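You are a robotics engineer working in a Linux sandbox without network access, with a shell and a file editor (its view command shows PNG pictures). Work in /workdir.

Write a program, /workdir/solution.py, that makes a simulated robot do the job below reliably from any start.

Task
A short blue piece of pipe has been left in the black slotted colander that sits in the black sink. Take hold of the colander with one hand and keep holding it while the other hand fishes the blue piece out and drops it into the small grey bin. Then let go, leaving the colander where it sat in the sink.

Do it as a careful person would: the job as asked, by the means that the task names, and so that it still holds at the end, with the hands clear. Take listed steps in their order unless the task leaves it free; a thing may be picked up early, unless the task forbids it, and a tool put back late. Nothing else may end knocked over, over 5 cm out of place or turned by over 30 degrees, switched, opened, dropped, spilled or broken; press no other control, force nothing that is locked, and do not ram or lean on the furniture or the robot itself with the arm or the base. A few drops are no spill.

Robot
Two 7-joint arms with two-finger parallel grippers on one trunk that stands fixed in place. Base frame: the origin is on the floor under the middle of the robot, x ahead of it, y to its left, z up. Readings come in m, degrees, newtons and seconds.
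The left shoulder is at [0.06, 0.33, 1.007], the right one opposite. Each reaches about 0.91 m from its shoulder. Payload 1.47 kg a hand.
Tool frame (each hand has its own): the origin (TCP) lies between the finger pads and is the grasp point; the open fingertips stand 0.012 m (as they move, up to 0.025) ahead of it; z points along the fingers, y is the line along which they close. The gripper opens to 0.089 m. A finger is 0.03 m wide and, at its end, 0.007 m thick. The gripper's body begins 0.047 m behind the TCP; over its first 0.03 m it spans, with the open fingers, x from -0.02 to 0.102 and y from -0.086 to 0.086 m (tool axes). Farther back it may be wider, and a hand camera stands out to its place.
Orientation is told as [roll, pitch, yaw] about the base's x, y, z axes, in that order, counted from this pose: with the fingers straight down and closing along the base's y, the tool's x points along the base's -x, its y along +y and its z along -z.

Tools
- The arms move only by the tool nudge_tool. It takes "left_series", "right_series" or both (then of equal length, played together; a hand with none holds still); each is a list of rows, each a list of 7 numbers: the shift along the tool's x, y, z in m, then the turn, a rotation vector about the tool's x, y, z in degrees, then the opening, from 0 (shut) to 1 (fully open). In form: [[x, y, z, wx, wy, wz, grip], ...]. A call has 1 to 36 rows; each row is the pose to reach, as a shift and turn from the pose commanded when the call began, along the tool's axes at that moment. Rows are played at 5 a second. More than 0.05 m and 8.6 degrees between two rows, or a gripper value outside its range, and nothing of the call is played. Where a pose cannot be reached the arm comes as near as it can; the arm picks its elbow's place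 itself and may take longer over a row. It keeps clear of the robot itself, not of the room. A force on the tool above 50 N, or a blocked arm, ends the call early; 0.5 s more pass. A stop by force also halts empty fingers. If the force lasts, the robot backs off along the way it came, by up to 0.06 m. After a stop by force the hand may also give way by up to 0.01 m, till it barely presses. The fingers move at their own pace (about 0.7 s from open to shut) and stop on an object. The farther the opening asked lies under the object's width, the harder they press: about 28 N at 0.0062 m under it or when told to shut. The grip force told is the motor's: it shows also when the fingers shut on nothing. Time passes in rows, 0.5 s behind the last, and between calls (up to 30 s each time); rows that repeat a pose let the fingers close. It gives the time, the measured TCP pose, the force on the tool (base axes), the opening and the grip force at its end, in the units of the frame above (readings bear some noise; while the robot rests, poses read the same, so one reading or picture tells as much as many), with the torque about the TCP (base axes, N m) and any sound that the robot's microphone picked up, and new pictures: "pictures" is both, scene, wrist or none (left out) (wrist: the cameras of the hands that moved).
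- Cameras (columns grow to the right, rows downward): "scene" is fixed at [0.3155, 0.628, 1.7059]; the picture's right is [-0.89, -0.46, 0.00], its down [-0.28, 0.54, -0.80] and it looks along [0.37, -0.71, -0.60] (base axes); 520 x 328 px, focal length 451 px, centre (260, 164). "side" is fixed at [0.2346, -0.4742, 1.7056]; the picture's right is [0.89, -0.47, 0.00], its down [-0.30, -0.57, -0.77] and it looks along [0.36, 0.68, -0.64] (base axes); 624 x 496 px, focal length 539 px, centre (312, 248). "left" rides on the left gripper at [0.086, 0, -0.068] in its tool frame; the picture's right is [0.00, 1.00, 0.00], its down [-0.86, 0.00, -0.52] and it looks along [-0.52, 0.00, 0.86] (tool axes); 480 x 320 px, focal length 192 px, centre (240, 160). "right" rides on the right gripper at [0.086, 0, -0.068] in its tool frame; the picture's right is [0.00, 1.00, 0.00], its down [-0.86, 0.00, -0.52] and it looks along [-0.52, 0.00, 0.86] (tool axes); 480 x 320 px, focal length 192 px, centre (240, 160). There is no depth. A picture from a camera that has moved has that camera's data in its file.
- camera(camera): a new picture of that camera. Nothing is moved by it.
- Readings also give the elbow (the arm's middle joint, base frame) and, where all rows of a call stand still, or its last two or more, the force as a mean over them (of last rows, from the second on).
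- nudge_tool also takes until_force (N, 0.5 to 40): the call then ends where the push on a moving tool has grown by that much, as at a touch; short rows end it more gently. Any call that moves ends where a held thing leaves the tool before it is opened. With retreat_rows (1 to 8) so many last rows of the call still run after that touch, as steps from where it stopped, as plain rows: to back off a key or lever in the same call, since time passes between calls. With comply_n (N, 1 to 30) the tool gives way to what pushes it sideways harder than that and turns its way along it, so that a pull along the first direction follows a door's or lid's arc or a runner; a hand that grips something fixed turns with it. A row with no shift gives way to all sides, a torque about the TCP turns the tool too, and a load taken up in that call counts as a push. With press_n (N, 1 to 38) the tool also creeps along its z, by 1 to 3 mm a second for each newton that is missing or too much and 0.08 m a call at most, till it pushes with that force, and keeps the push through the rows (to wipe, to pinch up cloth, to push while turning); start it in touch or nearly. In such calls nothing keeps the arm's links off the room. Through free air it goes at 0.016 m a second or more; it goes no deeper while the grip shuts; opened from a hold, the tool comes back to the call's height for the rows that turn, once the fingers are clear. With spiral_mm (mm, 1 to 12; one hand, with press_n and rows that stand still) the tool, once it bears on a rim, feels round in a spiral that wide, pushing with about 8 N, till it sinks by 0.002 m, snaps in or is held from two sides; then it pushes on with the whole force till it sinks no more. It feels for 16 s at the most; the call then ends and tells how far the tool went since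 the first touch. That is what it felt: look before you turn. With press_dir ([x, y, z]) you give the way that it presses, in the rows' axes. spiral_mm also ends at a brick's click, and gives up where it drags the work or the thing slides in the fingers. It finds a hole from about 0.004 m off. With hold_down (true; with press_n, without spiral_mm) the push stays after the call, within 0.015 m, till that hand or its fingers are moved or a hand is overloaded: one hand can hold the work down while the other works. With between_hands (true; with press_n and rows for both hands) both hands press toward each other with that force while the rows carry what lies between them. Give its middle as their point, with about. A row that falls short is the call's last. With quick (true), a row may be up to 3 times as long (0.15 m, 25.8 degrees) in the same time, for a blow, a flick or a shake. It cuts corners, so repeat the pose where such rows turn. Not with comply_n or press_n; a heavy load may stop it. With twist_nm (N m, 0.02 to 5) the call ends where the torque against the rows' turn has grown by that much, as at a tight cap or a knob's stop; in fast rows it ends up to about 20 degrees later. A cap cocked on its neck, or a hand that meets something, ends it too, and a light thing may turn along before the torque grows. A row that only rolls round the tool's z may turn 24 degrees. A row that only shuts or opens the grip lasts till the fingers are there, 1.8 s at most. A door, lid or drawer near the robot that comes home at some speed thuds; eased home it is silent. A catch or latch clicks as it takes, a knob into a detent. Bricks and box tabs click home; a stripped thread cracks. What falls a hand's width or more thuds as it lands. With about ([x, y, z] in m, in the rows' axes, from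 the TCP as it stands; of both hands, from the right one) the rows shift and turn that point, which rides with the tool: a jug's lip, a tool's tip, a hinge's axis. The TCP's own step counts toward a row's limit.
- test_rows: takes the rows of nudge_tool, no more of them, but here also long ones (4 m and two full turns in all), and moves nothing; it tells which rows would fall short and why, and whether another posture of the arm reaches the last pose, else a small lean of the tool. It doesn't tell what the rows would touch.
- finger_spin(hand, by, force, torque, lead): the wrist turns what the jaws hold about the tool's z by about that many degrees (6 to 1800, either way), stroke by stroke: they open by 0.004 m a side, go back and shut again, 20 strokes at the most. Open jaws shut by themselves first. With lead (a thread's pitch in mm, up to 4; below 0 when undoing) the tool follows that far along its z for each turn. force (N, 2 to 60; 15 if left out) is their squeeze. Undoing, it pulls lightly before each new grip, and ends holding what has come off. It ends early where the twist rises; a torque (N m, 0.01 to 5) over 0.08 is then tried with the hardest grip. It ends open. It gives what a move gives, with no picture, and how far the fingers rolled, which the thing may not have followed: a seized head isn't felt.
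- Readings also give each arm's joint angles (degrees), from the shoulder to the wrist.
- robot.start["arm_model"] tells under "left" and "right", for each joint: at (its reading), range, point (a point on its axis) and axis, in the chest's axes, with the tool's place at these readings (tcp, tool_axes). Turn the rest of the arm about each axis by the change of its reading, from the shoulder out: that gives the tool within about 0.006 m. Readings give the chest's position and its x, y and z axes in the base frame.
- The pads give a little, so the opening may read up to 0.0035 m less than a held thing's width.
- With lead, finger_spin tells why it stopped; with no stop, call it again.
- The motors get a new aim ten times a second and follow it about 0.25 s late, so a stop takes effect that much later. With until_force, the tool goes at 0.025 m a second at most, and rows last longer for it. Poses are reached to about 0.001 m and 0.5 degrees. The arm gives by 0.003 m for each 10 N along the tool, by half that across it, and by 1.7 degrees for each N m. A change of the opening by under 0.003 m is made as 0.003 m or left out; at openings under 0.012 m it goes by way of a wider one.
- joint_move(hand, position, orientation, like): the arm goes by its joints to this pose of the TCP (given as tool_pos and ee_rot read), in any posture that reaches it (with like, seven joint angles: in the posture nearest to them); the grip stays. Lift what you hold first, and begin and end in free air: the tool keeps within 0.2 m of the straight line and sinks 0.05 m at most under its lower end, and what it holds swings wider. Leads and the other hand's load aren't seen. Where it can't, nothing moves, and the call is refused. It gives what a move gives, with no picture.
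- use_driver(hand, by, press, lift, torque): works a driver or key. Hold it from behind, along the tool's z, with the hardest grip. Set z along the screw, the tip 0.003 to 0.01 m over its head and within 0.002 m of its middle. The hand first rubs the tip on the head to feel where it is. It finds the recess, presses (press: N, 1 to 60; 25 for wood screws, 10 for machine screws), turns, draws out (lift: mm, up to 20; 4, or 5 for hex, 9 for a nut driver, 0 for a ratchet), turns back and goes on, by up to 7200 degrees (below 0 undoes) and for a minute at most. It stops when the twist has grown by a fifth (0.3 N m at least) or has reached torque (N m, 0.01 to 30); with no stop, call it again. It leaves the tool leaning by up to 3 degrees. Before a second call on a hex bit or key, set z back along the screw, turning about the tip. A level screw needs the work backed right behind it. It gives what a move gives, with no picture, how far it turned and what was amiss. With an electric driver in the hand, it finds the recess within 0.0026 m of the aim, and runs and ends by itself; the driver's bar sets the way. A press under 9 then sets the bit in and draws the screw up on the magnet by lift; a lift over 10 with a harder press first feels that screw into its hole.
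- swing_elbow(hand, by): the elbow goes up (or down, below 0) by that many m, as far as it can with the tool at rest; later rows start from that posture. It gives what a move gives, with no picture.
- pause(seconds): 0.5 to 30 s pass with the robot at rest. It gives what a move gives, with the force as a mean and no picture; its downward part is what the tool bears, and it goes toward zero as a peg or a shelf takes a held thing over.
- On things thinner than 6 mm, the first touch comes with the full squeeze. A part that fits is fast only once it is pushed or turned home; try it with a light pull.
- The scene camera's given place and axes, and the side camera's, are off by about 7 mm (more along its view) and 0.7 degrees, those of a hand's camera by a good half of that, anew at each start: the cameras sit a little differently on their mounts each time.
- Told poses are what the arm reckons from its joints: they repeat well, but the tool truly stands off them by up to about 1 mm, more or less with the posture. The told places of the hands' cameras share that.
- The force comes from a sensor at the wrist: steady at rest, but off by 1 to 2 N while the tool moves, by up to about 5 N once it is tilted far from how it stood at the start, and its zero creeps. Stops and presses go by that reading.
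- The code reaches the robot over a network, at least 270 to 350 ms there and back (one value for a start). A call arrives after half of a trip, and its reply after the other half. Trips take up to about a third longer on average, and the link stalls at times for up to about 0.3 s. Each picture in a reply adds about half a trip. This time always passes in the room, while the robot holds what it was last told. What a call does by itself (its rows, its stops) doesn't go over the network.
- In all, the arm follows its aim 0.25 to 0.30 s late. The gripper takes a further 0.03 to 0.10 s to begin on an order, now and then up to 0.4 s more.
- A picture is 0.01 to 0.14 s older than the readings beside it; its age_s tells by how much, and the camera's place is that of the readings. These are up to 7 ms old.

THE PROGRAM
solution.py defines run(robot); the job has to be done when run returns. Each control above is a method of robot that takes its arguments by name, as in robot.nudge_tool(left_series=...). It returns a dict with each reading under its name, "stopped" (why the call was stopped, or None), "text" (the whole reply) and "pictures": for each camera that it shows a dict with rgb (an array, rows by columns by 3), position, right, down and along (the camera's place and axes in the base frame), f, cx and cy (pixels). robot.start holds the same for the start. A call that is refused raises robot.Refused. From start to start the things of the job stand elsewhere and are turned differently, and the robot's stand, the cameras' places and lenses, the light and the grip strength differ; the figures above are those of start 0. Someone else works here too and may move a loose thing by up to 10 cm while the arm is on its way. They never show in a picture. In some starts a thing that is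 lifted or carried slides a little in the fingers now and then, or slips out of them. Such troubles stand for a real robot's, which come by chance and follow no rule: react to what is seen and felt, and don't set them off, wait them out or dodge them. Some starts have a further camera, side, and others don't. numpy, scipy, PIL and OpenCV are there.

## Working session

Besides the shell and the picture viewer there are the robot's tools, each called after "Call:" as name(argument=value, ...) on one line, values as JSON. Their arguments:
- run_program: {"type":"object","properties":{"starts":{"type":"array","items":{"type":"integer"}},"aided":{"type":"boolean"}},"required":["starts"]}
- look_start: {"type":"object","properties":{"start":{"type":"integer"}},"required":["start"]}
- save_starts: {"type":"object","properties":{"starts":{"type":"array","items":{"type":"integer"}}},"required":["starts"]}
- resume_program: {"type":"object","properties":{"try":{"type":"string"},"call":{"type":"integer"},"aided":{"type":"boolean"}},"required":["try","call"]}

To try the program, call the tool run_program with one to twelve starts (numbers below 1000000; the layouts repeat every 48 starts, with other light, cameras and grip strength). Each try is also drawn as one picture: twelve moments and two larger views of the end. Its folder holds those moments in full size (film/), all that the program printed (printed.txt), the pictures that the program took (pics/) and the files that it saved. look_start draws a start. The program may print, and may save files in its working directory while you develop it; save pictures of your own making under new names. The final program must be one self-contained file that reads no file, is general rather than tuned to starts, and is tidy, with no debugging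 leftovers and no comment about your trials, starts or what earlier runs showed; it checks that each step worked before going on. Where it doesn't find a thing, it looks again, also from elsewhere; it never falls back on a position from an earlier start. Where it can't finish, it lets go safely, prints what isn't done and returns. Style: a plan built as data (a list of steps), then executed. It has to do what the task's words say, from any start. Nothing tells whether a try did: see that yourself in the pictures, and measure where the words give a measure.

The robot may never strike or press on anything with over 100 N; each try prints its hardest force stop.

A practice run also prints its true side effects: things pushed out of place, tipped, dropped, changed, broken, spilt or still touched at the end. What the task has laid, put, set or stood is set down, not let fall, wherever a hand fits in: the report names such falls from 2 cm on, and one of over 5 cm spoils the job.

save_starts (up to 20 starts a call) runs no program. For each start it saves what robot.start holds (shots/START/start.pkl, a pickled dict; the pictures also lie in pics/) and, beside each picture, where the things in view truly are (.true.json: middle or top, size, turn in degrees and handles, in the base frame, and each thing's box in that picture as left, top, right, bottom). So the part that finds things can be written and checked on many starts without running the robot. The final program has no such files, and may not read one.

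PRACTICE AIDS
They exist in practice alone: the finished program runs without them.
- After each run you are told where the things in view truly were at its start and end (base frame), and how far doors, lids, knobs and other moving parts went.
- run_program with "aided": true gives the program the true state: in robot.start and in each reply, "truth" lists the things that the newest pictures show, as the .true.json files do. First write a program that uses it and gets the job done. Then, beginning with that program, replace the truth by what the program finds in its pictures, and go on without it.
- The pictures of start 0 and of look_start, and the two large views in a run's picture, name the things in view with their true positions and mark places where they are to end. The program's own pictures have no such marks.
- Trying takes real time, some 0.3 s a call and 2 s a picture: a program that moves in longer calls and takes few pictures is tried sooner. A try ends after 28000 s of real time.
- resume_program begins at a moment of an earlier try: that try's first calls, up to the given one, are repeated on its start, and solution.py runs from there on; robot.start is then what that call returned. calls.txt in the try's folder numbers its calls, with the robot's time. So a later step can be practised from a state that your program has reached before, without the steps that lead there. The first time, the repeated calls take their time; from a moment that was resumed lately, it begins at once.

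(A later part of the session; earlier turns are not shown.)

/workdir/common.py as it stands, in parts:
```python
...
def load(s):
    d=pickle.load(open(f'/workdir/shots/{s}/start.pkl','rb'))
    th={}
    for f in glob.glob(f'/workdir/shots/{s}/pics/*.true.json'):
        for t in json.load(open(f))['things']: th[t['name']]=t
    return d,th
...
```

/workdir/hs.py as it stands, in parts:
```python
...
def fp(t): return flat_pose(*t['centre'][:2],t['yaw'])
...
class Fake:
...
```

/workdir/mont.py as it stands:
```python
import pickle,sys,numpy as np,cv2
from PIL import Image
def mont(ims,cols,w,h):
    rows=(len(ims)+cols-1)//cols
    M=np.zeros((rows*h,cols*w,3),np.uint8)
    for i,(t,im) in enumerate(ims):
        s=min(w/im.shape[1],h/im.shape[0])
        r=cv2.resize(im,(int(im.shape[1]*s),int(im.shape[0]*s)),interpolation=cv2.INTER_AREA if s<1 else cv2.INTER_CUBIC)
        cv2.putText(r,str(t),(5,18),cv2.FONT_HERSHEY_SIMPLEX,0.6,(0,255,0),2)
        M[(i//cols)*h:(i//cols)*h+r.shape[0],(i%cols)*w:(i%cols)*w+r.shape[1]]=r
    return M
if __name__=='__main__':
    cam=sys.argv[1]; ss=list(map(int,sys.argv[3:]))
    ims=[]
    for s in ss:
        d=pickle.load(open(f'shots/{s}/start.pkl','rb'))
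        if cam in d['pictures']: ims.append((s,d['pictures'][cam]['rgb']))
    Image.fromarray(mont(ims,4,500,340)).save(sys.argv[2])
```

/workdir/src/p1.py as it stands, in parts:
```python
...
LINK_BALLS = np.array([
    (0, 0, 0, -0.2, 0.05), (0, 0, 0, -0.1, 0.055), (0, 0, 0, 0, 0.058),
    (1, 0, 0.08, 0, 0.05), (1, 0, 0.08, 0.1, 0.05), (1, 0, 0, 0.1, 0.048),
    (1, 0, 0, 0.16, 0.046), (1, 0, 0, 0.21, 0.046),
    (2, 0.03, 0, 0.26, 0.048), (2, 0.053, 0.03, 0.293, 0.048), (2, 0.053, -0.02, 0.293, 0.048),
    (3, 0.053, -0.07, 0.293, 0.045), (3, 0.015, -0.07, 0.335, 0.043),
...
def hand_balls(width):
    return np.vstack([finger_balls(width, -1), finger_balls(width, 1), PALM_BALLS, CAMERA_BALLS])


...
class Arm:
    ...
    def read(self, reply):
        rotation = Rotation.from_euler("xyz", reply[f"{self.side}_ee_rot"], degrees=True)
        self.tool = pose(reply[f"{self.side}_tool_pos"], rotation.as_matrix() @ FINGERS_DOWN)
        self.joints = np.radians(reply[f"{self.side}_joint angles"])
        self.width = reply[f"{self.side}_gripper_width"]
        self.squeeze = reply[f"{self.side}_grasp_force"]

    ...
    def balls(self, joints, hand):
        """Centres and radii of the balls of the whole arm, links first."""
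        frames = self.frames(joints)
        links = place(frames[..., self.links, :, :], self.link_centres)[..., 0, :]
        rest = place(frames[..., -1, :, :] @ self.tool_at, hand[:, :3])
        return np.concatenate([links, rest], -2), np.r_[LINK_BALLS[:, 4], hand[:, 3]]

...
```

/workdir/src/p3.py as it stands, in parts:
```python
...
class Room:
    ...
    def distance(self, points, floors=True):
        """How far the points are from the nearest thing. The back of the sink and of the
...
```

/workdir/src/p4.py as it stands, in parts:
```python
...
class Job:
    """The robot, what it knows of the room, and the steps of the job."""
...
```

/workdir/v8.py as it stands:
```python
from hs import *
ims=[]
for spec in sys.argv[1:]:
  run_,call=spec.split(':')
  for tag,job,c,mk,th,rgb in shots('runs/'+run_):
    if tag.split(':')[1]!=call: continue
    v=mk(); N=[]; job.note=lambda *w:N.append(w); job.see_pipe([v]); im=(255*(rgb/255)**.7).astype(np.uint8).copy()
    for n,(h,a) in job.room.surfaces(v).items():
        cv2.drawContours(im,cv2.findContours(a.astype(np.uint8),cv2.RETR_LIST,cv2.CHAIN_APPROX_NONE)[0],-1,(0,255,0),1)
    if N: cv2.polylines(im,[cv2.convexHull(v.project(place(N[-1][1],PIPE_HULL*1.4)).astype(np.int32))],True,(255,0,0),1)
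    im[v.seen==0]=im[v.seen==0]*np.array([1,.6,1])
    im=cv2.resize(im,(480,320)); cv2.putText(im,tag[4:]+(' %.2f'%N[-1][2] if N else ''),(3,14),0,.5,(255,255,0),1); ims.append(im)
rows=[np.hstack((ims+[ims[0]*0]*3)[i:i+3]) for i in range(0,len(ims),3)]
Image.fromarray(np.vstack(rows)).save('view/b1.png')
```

Call:
run_program(starts=[44,42,43,46,47,4], aided=true)

```text
start 44: the program ran to its end; ended at 316 s after 131 calls; force stops 0; side effects: none; picture: runs/014_start44/film.png
truly, at the start (base frame, m): sink colander middle [0.764, 0.113, 1.122], turned 135.0 degrees; pipe offcut middle [0.785, 0.134, 1.076], turned 135.0 degrees; parts bin middle [0.532, 0.006, 0.925], turned -28.0 degrees
truly, at the end (base frame, m): sink colander middle [0.765, 0.114, 1.122], turned 134.0 degrees; pipe offcut middle [0.543, 0.009, 0.915], turned 33.0 degrees; parts bin middle [0.532, 0.006, 0.925], turned -28.0 degrees; flanged sink middle [0.735, 0.17, 1.097], turned 135.0 degrees; sink bowl middle [0.732, 0.173, 0.977], turned 135.0 degrees; foam packing block middle [0.781, 0.3, 1.111]
target 84 53 7 9.0
  stop@20 stopped in row 18 (left hand): the force on the tool changed by as muc [0.8005, 0.1059, 1.1008]
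 pushed to [ 48. -35.] yaw -5 col [0.765, 0.114] call 31
 pushed to [54.  1.] yaw -18 col [0.765, 0.114] call 40
  MOVED sink colander 6mm to [   3.    6. 1122.] yaw 2 call 47
 pushed to [58. 26.] yaw -14 col [0.765, 0.114] call 55
lies well True call 55
  MOVED sink colander 8mm to [  -8.   -0. 1122.] yaw -1 call 61
  MOVED sink colander 9mm to [   9.   -0. 1122.] yaw 1 call 62
  raked to [59. 28.] yaw -14 col [0.765, 0.114] call 71
  raked to [59. 26.] yaw -14 col [0.765, 0.114] call 87
  raked to [59. 26.] yaw -14 col [0.765, 0.114] call 104
Done: the pipe is in the bin and the colander is where it sat.
calls 131 time 313.6

start 42: the program ran to its end; ended at 266 s after 109 calls; force stops 0; side effects: none; picture: runs/014_start42/film.png
truly, at the start (base frame, m): sink colander middle [0.62, -0.21, 1.122], turned 90.0 degrees; pipe offcut middle [0.65, -0.21, 1.076], turned 90.0 degrees; parts bin middle [0.367, 0.101, 0.925], turned -7.0 degrees; flanged sink middle [0.64, -0.15, 1.097], turned 90.0 degrees; foam packing block middle [0.765, -0.09, 1.111]
truly, at the end (base frame, m): sink colander middle [0.621, -0.21, 1.122], turned 90.0 degrees; pipe offcut middle [0.371, 0.097, 0.915], turned 175.0 degrees; parts bin middle [0.367, 0.101, 0.925], turned -7.0 degrees; flanged sink middle [0.64, -0.15, 1.097], turned 90.0 degrees; foam packing block middle [0.765, -0.09, 1.111]; sink bowl middle [0.64, -0.145, 0.977], turned 90.0 degrees; drain kit carton middle [0.7, 0.134, 0.957], turned 90.0 degrees
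target 89 11 -32 1.0820690343194161
  stop@19 stopped in row 16 (right hand): the force on the tool changed by as mu [0.6506, -0.2406, 1.1048]
 pushed to [ 89. -29.] yaw 2 col [0.62, -0.21] call 24
  MOVED pipe offcut 22mm to [  89.  -14. 1076.] yaw 8 call 33
 pushed to [ 89. -14.] yaw 8 col [0.621, -0.21] call 34
 pushed to [88.  0.] yaw 8 col [0.621, -0.21] call 43
lies well True call 43
  stop@47 stopped in row 16 (right hand): the force on the tool changed by as mu [0.6248, -0.1264, 1.1151]
  raked to [67.  0.] yaw 6 col [0.62, -0.21] call 52
  stop@56 stopped in row 17 (right hand): the force on the tool changed by as mu [0.6186, -0.1343, 1.1148]
  raked to [55.  0.] yaw 6 col [0.62, -0.21] call 61
  raked to [-7.  1.] yaw 3 col [0.621, -0.21] call 70
Could not grip the pipe: the right hand has no clear way there.
Could not grip the pipe: the right hand has no clear way there.
Could not grip the pipe: the right hand has no clear way there.
Could not grip the pipe: the right hand has no clear way there.
Done: the pipe is in the bin and the colander is where it sat.
calls 109 time 264.4

start 43: the program ran to its end; ended at 219 s after 89 calls; force stops 0; side effects: none; picture: runs/014_start43/film.png
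truly, at the start (base frame, m): sink colander middle [0.62, -0.26, 1.122], turned 90.0 degrees; pipe offcut middle [0.65, -0.26, 1.076], turned 90.0 degrees; parts bin middle [0.37, 0.049, 0.925], turned -104.0 degrees; flanged sink middle [0.64, -0.2, 1.097], turned 90.0 degrees
truly, at the end (base frame, m): sink colander middle [0.622, -0.259, 1.122], turned 90.0 degrees; pipe offcut middle [0.361, 0.053, 0.915], turned -121.0 degrees; parts bin middle [0.37, 0.049, 0.925], turned -104.0 degrees; flanged sink middle [0.64, -0.2, 1.097], turned 90.0 degrees; foam packing block middle [0.765, -0.14, 1.111]; sink bowl middle [0.64, -0.195, 0.977], turned 90.0 degrees; drain kit carton middle [0.7, 0.084, 0.957], turned 90.0 degrees
target 99 -42 52 9.0
  stop@21 stopped in row 16 (right hand): the force on the tool changed by as mu [0.6538, -0.2907, 1.1035]
 pushed to [ 98. -24.] yaw 2 col [0.622, -0.259] call 26
  stop@30 stopped in row 16 (right hand): the force on the tool changed by as mu [0.6332, -0.1675, 1.1042]
 pushed to [ 95. -28.] yaw 2 col [0.622, -0.259] call 35
  stop@39 stopped in row 16 (right hand): the force on the tool changed by as mu [0.6372, -0.1722, 1.1045]
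 pushed to [ 95. -33.] yaw 3 col [0.622, -0.259] call 44
lies well True call 44
  stop@48 stopped in row 17 (right hand): the force on the tool changed by as mu [0.66, -0.1759, 1.1142]
  raked to [ 54. -22.] yaw -2 col [0.622, -0.259] call 53
  raked to [18. -3.] yaw 3 col [0.622, -0.259] call 62
Done: the pipe is in the bin and the colander is where it sat.
calls 89 time 217.0

start 46: the program ran to its end; ended at 204 s after 86 calls; force stops 0; side effects: none; picture: runs/014_start46/film.png
truly, at the start (base frame, m): sink colander middle [0.62, -0.26, 1.122], turned 90.0 degrees; pipe offcut middle [0.65, -0.26, 1.076], turned 90.0 degrees; parts bin middle [0.369, -0.218, 0.925], turned 11.0 degrees; flanged sink middle [0.64, -0.2, 1.097], turned 90.0 degrees
truly, at the end (base frame, m): sink colander middle [0.62, -0.26, 1.122], turned 90.0 degrees; pipe offcut middle [0.368, -0.22, 0.915], turned 136.0 degrees; parts bin middle [0.369, -0.218, 0.925], turned 11.0 degrees; flanged sink middle [0.64, -0.2, 1.097], turned 90.0 degrees; foam packing block middle [0.765, -0.14, 1.111]; sink bowl middle [0.64, -0.195, 0.977], turned 90.0 degrees
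target 83 65 0 9.0
 pushed to [-0. 27.] yaw 4 col [0.621, -0.26] call 32
  stop@36 stopped in row 12 (right hand): the force on the tool changed by as mu [0.5968, -0.2958, 1.1081]
 pushed to [36. 71.] yaw 69 col [0.621, -0.26] call 41
  stop@45 stopped in row 12 (right hand): the force on the tool changed by as mu [0.5515, -0.2512, 1.1059]
 pushed to [38. 70.] yaw 69 col [0.621, -0.26] call 50
lies well True call 50
  stop@54 stopped in row 17 (right hand): the force on the tool changed by as mu [0.5569, -0.2262, 1.1142]
  raked to [20. 18.] yaw 68 col [0.62, -0.26] call 59
Done: the pipe is in the bin and the colander is where it sat.
calls 86 time 202.5

start 47: the program ran to its end; ended at 225 s after 91 calls; force stops 0; side effects: none; picture: runs/014_start47/film.png
truly, at the start (base frame, m): sink colander middle [0.67, -0.26, 1.122], turned 90.0 degrees; pipe offcut middle [0.7, -0.26, 1.076], turned 90.0 degrees; parts bin middle [0.413, 0.063, 0.925], turned -171.0 degrees
truly, at the end (base frame, m): sink colander middle [0.67, -0.26, 1.122], turned 90.0 degrees; pipe offcut middle [0.414, 0.067, 0.915], turned 134.0 degrees; parts bin middle [0.413, 0.063, 0.925], turned -171.0 degrees; flanged sink middle [0.69, -0.2, 1.097], turned 90.0 degrees; foam packing block middle [0.815, -0.14, 1.111]; sink bowl middle [0.69, -0.195, 0.977], turned 90.0 degrees; drain kit carton middle [0.75, 0.084, 0.957], turned 90.0 degrees
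target 95 -69 -31 1.523178162002199
  stop@20 stopped in row 16 (right hand): the force on the tool changed by as mu [0.6993, -0.291, 1.1017]
 pushed to [ 97. -31.] yaw -1 col [0.67, -0.26] call 25
 pushed to [ 95. -71.] yaw 1 col [0.67, -0.259] call 34
lies well False call 34
  stop@38 stopped in row 19 (right hand): the force on the tool changed by as mu [0.7304, -0.1797, 1.1074]
  raked to [ 42. -71.] yaw 1 col [0.67, -0.259] call 43
  stop@47 stopped in row 19 (right hand): the force on the tool changed by as mu [0.729, -0.208, 1.1077]
  raked to [  3. -74.] yaw 1 col [0.67, -0.26] call 52
  stop@60 stopped in row 8 (right hand): the held thing left the tool; the comma [0.7215, -0.258, 1.1822]
Could not lift the pipe out: the right hand was stopped on its way up: stopped in row 8 (right hand): the held thing left the tool; the commanded pose is now the measured one.
Done: the pipe is in the bin and the colander is where it sat.
calls 91 time 223.5

start 4: the program ran to its end; ended at 238 s after 97 calls; force stops 0; side effects: none; picture: runs/014_start4/film.png
truly, at the start (base frame, m): sink colander middle [0.62, -0.26, 1.122], turned 90.0 degrees; pipe offcut middle [0.65, -0.26, 1.076], turned 90.0 degrees; parts bin middle [0.38, -0.259, 0.925], turned -53.0 degrees; flanged sink middle [0.64, -0.2, 1.097], turned 90.0 degrees
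truly, at the end (base frame, m): sink colander middle [0.618, -0.26, 1.122], turned 90.0 degrees; pipe offcut middle [0.383, -0.265, 0.915], turned 108.0 degrees; parts bin middle [0.38, -0.259, 0.925], turned -53.0 degrees; flanged sink middle [0.64, -0.2, 1.097], turned 90.0 degrees; foam packing block middle [0.765, -0.14, 1.111]; sink bowl middle [0.64, -0.195, 0.977], turned 90.0 degrees; drain kit carton middle [0.7, 0.084, 0.957], turned 90.0 degrees
target 83 65 0 9.0
  stop@21 stopped in row 9 (right hand): the force on the tool changed by as muc [0.6499, -0.2555, 1.099]
 pushed to [ 44. -60.] yaw 56 col [0.618, -0.26] call 25
  stop@29 stopped in row 17 (right hand): the force on the tool changed by as mu [0.6819, -0.2166, 1.1147]
 pushed to [84.  2.] yaw 56 col [0.618, -0.26] call 34
  stop@38 stopped in row 17 (right hand): the force on the tool changed by as mu [0.6451, -0.1881, 1.1021]
 pushed to [104.  45.] yaw 62 col [0.618, -0.26] call 43
lies well False call 43
  stop@47 stopped in row 17 (right hand): the force on the tool changed by as mu [0.5851, -0.1663, 1.1142]
  raked to [80. -4.] yaw 63 col [0.618, -0.26] call 52
  stop@56 stopped in row 12 (right hand): the force on the tool changed by as mu [0.599, -0.1727, 1.1131]
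  raked to [ 56. -42.] yaw 62 col [0.618, -0.26] call 61
  raked to [ 13. -16.] yaw 49 col [0.618, -0.26] call 70
Done: the pipe is in the bin and the colander is where it sat.
calls 97 time 236.4
```

```bash
cd /workdir && awk '/^ *6[2-9] /{p=1} p' runs/014_start42/trace.txt | cut -c1-170 | head -62; echo; awk '/^ *55 /{p=1} p' runs/014_start44/trace.txt | cut -c1-170 | head -24
```

```text
62 t=165.3 right rows 2 pos [0.6268, -0.1764, 1.2599] J [ 12.  18. -16.  57.  40.  92.  79.] w 0.0000 gf 21 F [0.0, -0.8, 0.7] 
63 t=168.3 right rows 10 pos [0.6401, -0.1622, 1.2468] J [ 15.  21. -19.  55.  42.  92. 128.] w 0.0000 gf 21 F [0.3, -0.8, 1.2] 
64 t=171.5 right rows 11 pos [0.6297, -0.1306, 1.1246] J [ 17.  30. -17.  56.  38.  99. 135.] w 0.0000 gf 21 F [0.2, -0.4, 0.7] 
65 t=176.1 right rows 18 pos [0.6258, -0.1225, 1.0968] J [ 17.  33. -17.  56.  38. 100. 137.] w 0.0000 gf 20 F [0.4, -0.5, 0.7] 
66 t=179.9 right rows 14 pos [0.6318, -0.1781, 1.0964] J [ 12.  33. -17.  54.  38. 104. 132.] w 0.0000 gf 20 F [0.6, -0.4, 0.6] 
67 t=182.3 right rows 7 pos [0.631, -0.1772, 1.1165] J [ 11.  35. -17.  48.  39. 107. 135.] w 0.0000 gf 20 F [0.2, -0.5, 0.4] 
68 t=184.1 right rows 2 pos [0.6309, -0.1772, 1.1163] J [ 11.  35. -17.  48.  39. 107. 135.] w 0.0421 gf 0 F [0.3, -0.1, 0.5] 
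69 t=187.2 right rows 11 pos [0.6406, -0.163, 1.2467] J [ 13.  21. -16.  55.  41.  92. 128.] w 0.0421 gf 0 F [0.3, -0.8, 0.8] 
   70 see pipe [ 0.779 -0.223  1.076] 18 [0.44, 'colander'] err [159.   -5.8] yaw -75.4
   71 see pipe [ 0.779 -0.223  1.076] 18 [0.36, 'colander'] err [159.3  -5.7] yaw -75.3
   72 see pipe [ 0.779 -0.223  1.076] 15 [0.46, 'colander'] err [159.1  -5.8] yaw -77.6
   73 see pipe [ 0.779 -0.223  1.076] 16 [0.48, 'colander'] err [159.  -6.] yaw -76.6
   74 see pipe [ 0.779 -0.223  1.076] 18 [0.31, 'colander'] err [159.2  -5.6] yaw -75.0
   77 see pipe [ 0.624 -0.219  1.076] 93 [0.85, 'colander'] err [ 3.5 -2.1] yaw -0.3
   route right cost 0.27 margin 0.54 optcost 0.09 open 0.064 lean 27 t 1.2
78 t=196.7 right rows 2 pos [0.6408, -0.163, 1.2462] J [ 13.  21. -16.  55.  41.  92. 128.] w 0.0640 gf 0 F [0.2, -0.9, 0.9] 
79 t=200.6 right rows 15 pos [0.6355, -0.2079, 1.2639] J [  9.  16. -11.  57.  29.  89.  42.] w 0.0640 gf 0 F [0.0, -0.3, 0.5] 
80 t=204.6 right rows 15 pos [0.61, -0.2422, 1.2752] J [  3.  13.  -4.  57.  23.  93. -46.] w 0.0640 gf 0 F [0.3, -0.4, 0.6] 
   81 see pipe [ 0.622 -0.217  1.076] 93 [0.74, 'colander'] err [ 1.3 -0.3] yaw -0.4
   route right cost 0.12 margin 0.88 optcost 0.10 open 0.042 lean 12 t 0.5
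82 t=207.9 right rows 2 pos [0.6098, -0.2422, 1.2755] J [  3.  13.  -4.  57.  23.  93. -46.] w 0.0421 gf 0 F [0.3, -0.4, 0.6] 
83 t=210.6 right rows 9 pos [0.6243, -0.2369, 1.244] J [  8.  16.  -6.  55.  16.  93. -89.] w 0.0421 gf 0 F [0.2, -0.3, 0.8] 
   84 see pipe [ 0.622 -0.217  1.076] 93 [0.79, 'colander'] err [0.9 0.4] yaw 0.5
85 t=214.2 right rows 10 pos [0.6218, -0.2256, 1.1398] J [  9.  17.  -5.  69.  14.  89. -89.] w 0.0421 gf 0 F [-0.1, -0.4, 0.5] 
   86 see pipe [ 0.622 -0.22   1.076] 94 [0.9, 'colander'] err [ 1.4 -2.6] yaw 1.0
87 t=218.3 right rows 12 pos [0.623, -0.2241, 1.0945] J [  9.  20.  -5.  71.  14.  89. -90.] w 0.0421 gf 0 F [0.2, -0.3, 0.3] 
88 t=220.0 right rows 2 pos [0.6229, -0.2241, 1.0947] J [  9.  20.  -5.  71.  14.  89. -90.] w 0.0218 gf 28 F [0.2, -0.3, 0.3] 
89 t=223.5 right rows 13 pos [0.6242, -0.2391, 1.2443] J [  6.  17.  -4.  53.  16.  95. -90.] w 0.0215 gf 28 F [0.3, -0.3, 0.3] 
   route right cost 0.41 margin 0.72 optcost 0.11 open 0.042 lean 30 t 0.5
90 t=228.7 right rows 16 pos [0.3897, -0.1353, 1.2194] J [ 18. -22.  20. 101. -15.  91. -87.] w 0.0211 gf 28 F [-0.1, -0.3, -0.4] 
91 t=232.8 right rows 16 pos [0.3347, 0.0985, 1.0297] J [ 32.  -4.  35. 117. -30.  58. -99.] w 0.0211 gf 28 F [0.1, -0.5, 0.2] 
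   94 see bin [0.366 0.101 0.   ] 174 [1.77] err [-1.2 -0.4] yaw 1.0
95 t=239.5 right rows 19 pos [0.3565, 0.0996, 0.9501] J [ 31.   4.  34. 121. -40.  49. -90.] w 0.0211 gf 28 F [-0.2, -0.3, 0.1] 
   96 see bin [0.366 0.1   0.   ] 175 [1.15] err [-0.5 -1.1] yaw 2.3
97 t=242.0 right rows 2 pos [0.3563, 0.0998, 0.9502] J [ 31.   4.  34. 122. -41.  49. -89.] w 0.0425 gf 0 F [-0.1, -0.4, 0.1] 
98 t=244.6 right rows 8 pos [0.3331, 0.1007, 1.0296] J [ 32.  -4.  35. 117. -30.  58. -98.] w 0.0425 gf 0 F [0.0, -0.3, 0.0] 
   99 see pipe [0.375 0.096 0.914] -3 [0.65, 'bin'] err [ 4.5 -0.6] yaw 1.8
100 t=247.1 left rows 2 pos [0.5234, -0.126, 1.1862] J [ 22.  13.  12.  83.  44.  60. -71.] w 0.0281 gf 0 F [-0.4, 0.4, 0.0] 
101 t=250.7 left rows 13 pos [0.5237, -0.0988, 1.2313] J [ 20.  12.  12.  78.  43.  67. -68.] w 0.0281 gf 0 F [-0.4, 0.4, -0.2] 
   route left cost 0.17 margin 0.70 optcost 0.17 open 0.064 lean 44 t 0.6
102 t=253.1 left rows 2 pos [0.5236, -0.099, 1.2313] J [ 20.  12.  12.  77.  43.  68. -68.] w 0.0640 gf 0 F [-0.1, 0.5, 0.1] 
103 t=256.0 left rows 10 pos [0.5439, -0.1501, 1.3065] J [37. 19. 12. 57. -6. 60. -4.] w 0.0640 gf 0 F [-0.2, 0.2, 0.7] 
   route right cost 0.19 margin 0.72 optcost 0.07 open 0.064 lean 32 t 0.5
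105 t=258.9 right rows 2 pos [0.3335, 0.1004, 1.0294] J [ 32.  -4.  35. 117. -30.  58. -98.] w 0.0644 gf 0 F [-0.1, -0.6, 0.2] 
106 t=264.4 right rows 22 pos [0.3303, 0.078, 1.1004] J [ 19. -25.  35. 127.  12.  43.  -3.] w 0.0644 gf 0 F [-0.1, -0.5, 0.7] 
   108 see pipe [0.375 0.096 0.914] -4 [0.82, 'bin'] err [ 3.6 -0.8] yaw 1.0
   109 see colander [ 0.622 -0.209  0.   ] 89 [1.62] err [1.  0.7] yaw -0.7

   55 see pipe [0.703 0.133 1.076] 124 [0.64, 'colander'] err [-3.4 -5.4] yaw 3.6
   route left cost 0.55 margin 0.24 optcost 0.82 open 0.000 lean 50 t 1.3
56 t=132.6 left rows 2 pos [0.6571, 0.1402, 1.2716] J [ 29.  13. -13.  63.   2.  72.  -4.] w 0.0000 gf 20 F [0.4, 0.2, 0.2] 
57 t=136.5 left rows 15 pos [0.7041, 0.1214, 1.278] J [ 34.  18. -24.  62.  16.  60.  75.] w 0.0000 gf 20 F [0.3, 0.4, 0.3] 
58 t=140.4 left rows 15 pos [0.746, 0.1027, 1.2691] J [ 36.  24. -30.  62.  32.  51. 153.] w 0.0000 gf 21 F [0.2, 0.3, 0.3] 
59 t=143.6 left rows 11 pos [0.7857, 0.0884, 1.1491] J [ 35.  29. -25.  73.  39.  35. 145.] w 0.0000 gf 20 F [0.3, 0.2, 0.3] 
60 t=148.4 left rows 19 pos [0.7959, 0.0844, 1.1185] J [ 34.  32. -24.  73.  41.  32. 142.] w 0.0000 gf 21 F [0.3, 0.3, 0.4] 
61 t=151.9 left rows 13 pos [0.8249, 0.044, 1.1229] J [ 32.  43. -24.  56.  39.  38. 150.] w 0.0000 gf 20 F [0.3, 0.5, 0.2] 
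62 t=154.2 left rows 7 pos [0.8247, 0.0426, 1.1384] J [ 32.  44. -25.  51.  38.  41. 152.] w 0.0000 gf 20 F [0.4, 0.3, 0.3] 
63 t=155.9 left rows 2 pos [0.8245, 0.0426, 1.1389] J [ 32.  44. -25.  51.  38.  41. 152.] w 0.0425 gf 0 F [0.0, 0.8, 0.3] 
64 t=159.6 left rows 13 pos [0.7454, 0.1018, 1.2689] J [ 35.  23. -29.  62.  31.  51. 154.] w 0.0425 gf 0 F [0.3, 0.3, 0.1] 
   65 see pipe [0.854 0.229 1.076] 121 [0.09, 'colander'] err [150.1  92.1] yaw 0.8
   68 see pipe [0.699 0.139 1.076] 113 [0.83, 'colander'] err [-4.8  2.3] yaw -6.5
   route left cost 0.13 margin 1.07 optcost 0.08 open 0.064 lean 33 t 0.6
69 t=165.1 left rows 2 pos [0.7454, 0.1017, 1.2689] J [ 36.  23. -29.  63.  31.  50. 153.] w 0.0644 gf 0 F [0.5, 0.4, 0.2] 
70 t=171.4 left rows 26 pos [0.6537, 0.127, 1.2715] J [ 37.  17. -17.  58. -10.  76.  20.] w 0.0644 gf 0 F [0.6, 0.3, 0.3] 
   71 see pipe [0.703 0.13  1.076] 121 [0.65, 'colander'] err [-1.  -7.3] yaw 0.8
   route left cost 0.44 margin 0.31 optcost 0.69 open 0.000 lean 50 t 1.3
72 t=175.6 left rows 2 pos [0.6539, 0.127, 1.2714] J [ 37.  17. -17.  57. -10.  77.  20.] w 0.0000 gf 23 F [0.2, 0.3, 0.4] 
73 t=181.6 left rows 25 pos [0.7439, 0.097, 1.2694] J [ 30.  26. -26.  57.  40.  58. 142.] w 0.0000 gf 23 F [0.2, 0.6, 0.5] 
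74 t=184.8 left rows 11 pos [0.7772, 0.0697, 1.1487] J [ 31.  30. -22.  70.  45.  42. 133.] w 0.0000 gf 23 F [0.3, 0.4, 0.7] 
75 t=189.3 left rows 18 pos [0.7856, 0.0658, 1.1196] J [ 31.  32. -20.  71.  47.  38. 131.] w 0.0000 gf 22 F [0.3, 0.6, 0.2] 
76 t=192.8 left rows 12 pos [0.8099, 0.0271, 1.1214] J [ 30.  42. -21.  56.  44.  42. 138.] w 0.0000 gf 23 F [0.3, 0.7, 0.4] 
77 t=195.1 left rows 7 pos [0.8094, 0.0261, 1.1393] J [ 30.  42. -21.  52.  43.  45. 140.] w 0.0000 gf 23 F [0.2, 0.7, 0.3] 
```

```bash
cd /workdir && python - <<'E'
import pickle
for f,r_ in (('014_start44',range(58,65)),('014_start44',range(44,50)),('013_start1',range(36,41))):
  L=pickle.load(open(f'runs/{f}/log.pkl','rb'))
  for i in r_:
    n,k,r=L[i]; T={t['name']:t for t in r.get('truth') or []}
    print(i,n,[ (x,T[x]['centre'],T[x].get('yaw')) for x in('sink colander',) if x in T], r.get('left_ft_force'),r.get('right_ft_force'),r.get('left_wrist_torque'),r.get('right_wrist_torque'))
E
python v8.py 014_start42:70 014_start42:76 014_start44:65
```

```text
58 nudge_tool [('sink colander', [0.765, 0.114, 1.122], 134.0)] [0.2, 0.3, 0.3] [0.0, 0.7, -0.1] [-0.02, 0.07, -0.04] [0.1, -0.09, -0.09]
59 nudge_tool [('sink colander', [0.765, 0.114, 1.122], 134.0)] [0.3, 0.2, 0.3] [-0.1, 0.3, 0.1] [-0.01, 0.08, -0.04] [0.09, -0.09, -0.08]
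60 nudge_tool [('sink colander', [0.765, 0.114, 1.122], 134.0)] [0.3, 0.3, 0.4] [-0.2, 0.2, -0.2] [-0.02, 0.1, -0.06] [0.08, -0.11, 0.05]
61 nudge_tool [('sink colander', [0.771, 0.108, 1.122], 133.0)] [0.3, 0.5, 0.2] [7.5, -4.2, -0.2] [-0.04, 0.08, -0.08] [0.03, -0.08, -0.28]
62 nudge_tool [('sink colander', [0.765, 0.115, 1.122], 134.0)] [0.4, 0.3, 0.3] [0.0, 0.9, 0.1] [-0.01, 0.09, -0.05] [-0.11, -0.09, -0.02]
63 nudge_tool [('sink colander', [0.765, 0.114, 1.122], 134.0)] [0.0, 0.8, 0.3] [0.3, -0.5, -0.1] [-0.02, 0.05, -0.03] [0.01, -0.02, -0.04]
64 nudge_tool [('sink colander', [0.765, 0.114, 1.122], 134.0)] [0.3, 0.3, 0.1] [0.3, 0.6, -0.1] [-0.04, 0.07, -0.05] [0.13, -0.13, -0.14]
44 nudge_tool [('sink colander', [0.765, 0.114, 1.122], 134.0)] [0.4, 0.4, 0.6] [0.1, 0.1, -0.2] [0.02, 0.09, -0.06] [0.09, -0.29, 0.09]
45 nudge_tool [('sink colander', [0.765, 0.114, 1.122], 134.0)] [0.4, 0.4, 0.2] [0.2, -0.1, -0.1] [-0.03, 0.07, -0.06] [0.01, -0.13, 0.06]
46 nudge_tool [('sink colander', [0.765, 0.114, 1.122], 134.0)] [0.3, 0.4, 0.1] [0.5, 0.0, 0.0] [-0.04, 0.06, -0.06] [0.13, -0.25, 0.01]
47 nudge_tool [('sink colander', [0.759, 0.112, 1.122], 136.0)] [4.8, 1.9, -0.6] [-4.7, -1.4, -0.1] [-0.04, 0.17, -0.16] [-0.12, -0.08, 0.51]
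48 nudge_tool [('sink colander', [0.764, 0.114, 1.122], 135.0)] [0.5, 0.3, 0.1] [-0.8, -0.3, 0.1] [-0.01, 0.06, -0.07] [-0.13, 0.08, 0.04]
49 camera [('sink colander', [0.764, 0.114, 1.122], 135.0)] None None None None
36 nudge_tool [('sink colander', [0.669, -0.262, 1.122], 90.0)] [0.4, -0.3, -1.5] [-0.5, 0.9, 0.2] [-0.07, -0.47, 0.04] [-0.14, -0.07, -0.01]
37 nudge_tool [('sink colander', [0.669, -0.262, 1.122], 90.0)] [-0.9, 0.6, -1.3] [-0.2, 0.9, -0.2] [-0.01, -0.33, -0.02] [-0.14, -0.03, 0.0]
38 nudge_tool [('sink colander', [0.662, -0.265, 1.123], 88.0)] [-4.3, 0.7, -0.9] [3.2, -0.4, -2.3] [0.24, -0.05, -0.45] [-0.08, 0.0, -0.02]
39 nudge_tool [('sink colander', [0.669, -0.262, 1.122], 90.0)] [0.2, 0.2, -1.4] [0.2, 1.2, -0.2] [-0.06, -0.09, 0.02] [-0.17, 0.02, -0.05]
40 camera [('sink colander', [0.669, -0.262, 1.122], 90.0)] None None None None
```

View /workdir/view/b1.png

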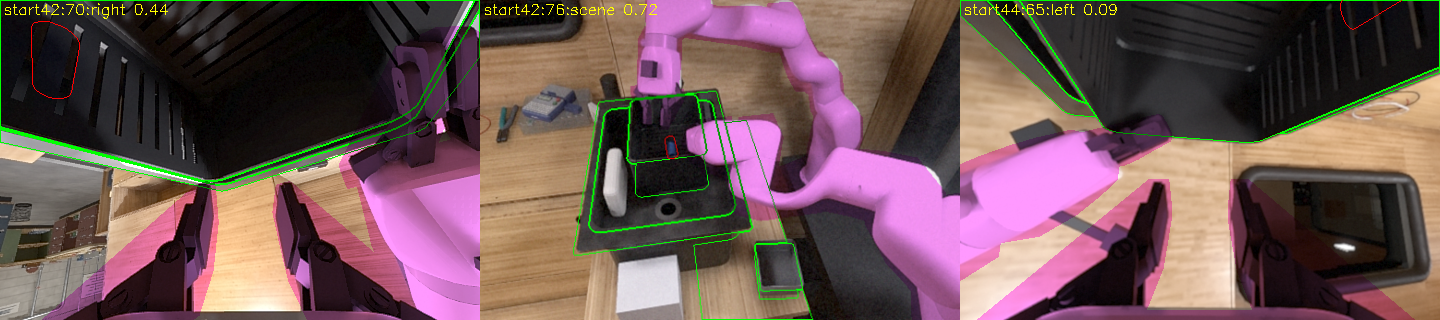

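```bash
cd /workdir && cat > t10.py <<'E'
from hs import *
for f,calls in (('014_start44',(60,61,76,47)),('013_start1',(38,))):
    L=pickle.load(open(f'runs/{f}/log.pkl','rb')); R=Fake(); R.start=L[0][2]; job=Job(R); th=load(int(f.split('start')[1])%48)[1]
    room=job.room; room.sink=fp(th['flanged sink']); room.bin=fp(th['parts bin'])
    for i in calls:
        room.colander=fp({t['name']:t for t in L[i-1][2]['truth']}['sink colander'])
        n,k,r=L[i]; a=job.arms['left' if 'left_series' in k else 'right']; a.read(r)
        c,rad=a.balls(a.joints,hand_balls(a.width)); d=room.distance(c,False)-rad; o=np.argsort(d)[:4]; nl=len(LINK_BALLS); H=hand_balls(a.width)
        print(f,i,[(('link',int(j)) if j<nl else H[j-nl].round(3).tolist(),round(d[j]*1000,1)) for j in o], 'holder F',r[('right' if a.side=='left' else 'left')+'_ft_force'])
E
python t10.py
```

```text
014_start44 60 [(('link', 0), np.float64(-3.0)), (('link', 21), np.float64(17.2)), ([0.0, 0.0, -0.165, 0.039], np.float64(24.2)), ([0.0, -0.022, -0.1, 0.031], np.float64(24.4))] holder F [-0.2, 0.2, -0.2]
014_start44 61 [(('link', 19), np.float64(-7.1)), (('link', 0), np.float64(-3.0)), (('link', 21), np.float64(0.2)), ([-0.012, -0.004, 0.021, 0.004], np.float64(7.0))] holder F [7.5, -4.2, -0.2]
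014_start44 76 [(('link', 19), np.float64(-6.3)), (('link', 0), np.float64(-3.0)), ([0.0, -0.051, -0.048, 0.009], np.float64(4.2)), (('link', 21), np.float64(5.3))] holder F [3.6, -2.1, 0.0]
014_start44 47 [([0.0, -0.066, -0.057, 0.009], np.float64(-9.0)), (('link', 0), np.float64(-3.0)), ([0.0, -0.039, -0.03, 0.014], np.float64(7.5)), ([0.0, -0.032, -0.07, 0.023], np.float64(12.4))] holder F [-4.7, -1.4, -0.1]
013_start1 38 [([0.0, -0.066, -0.057, 0.009], np.float64(-8.0)), (('link', 0), np.float64(-3.0)), ([0.0, -0.032, -0.07, 0.023], np.float64(7.6)), ([0.0, -0.039, -0.03, 0.014], np.float64(10.4))] holder F [-4.3, 0.7, -0.9]
```

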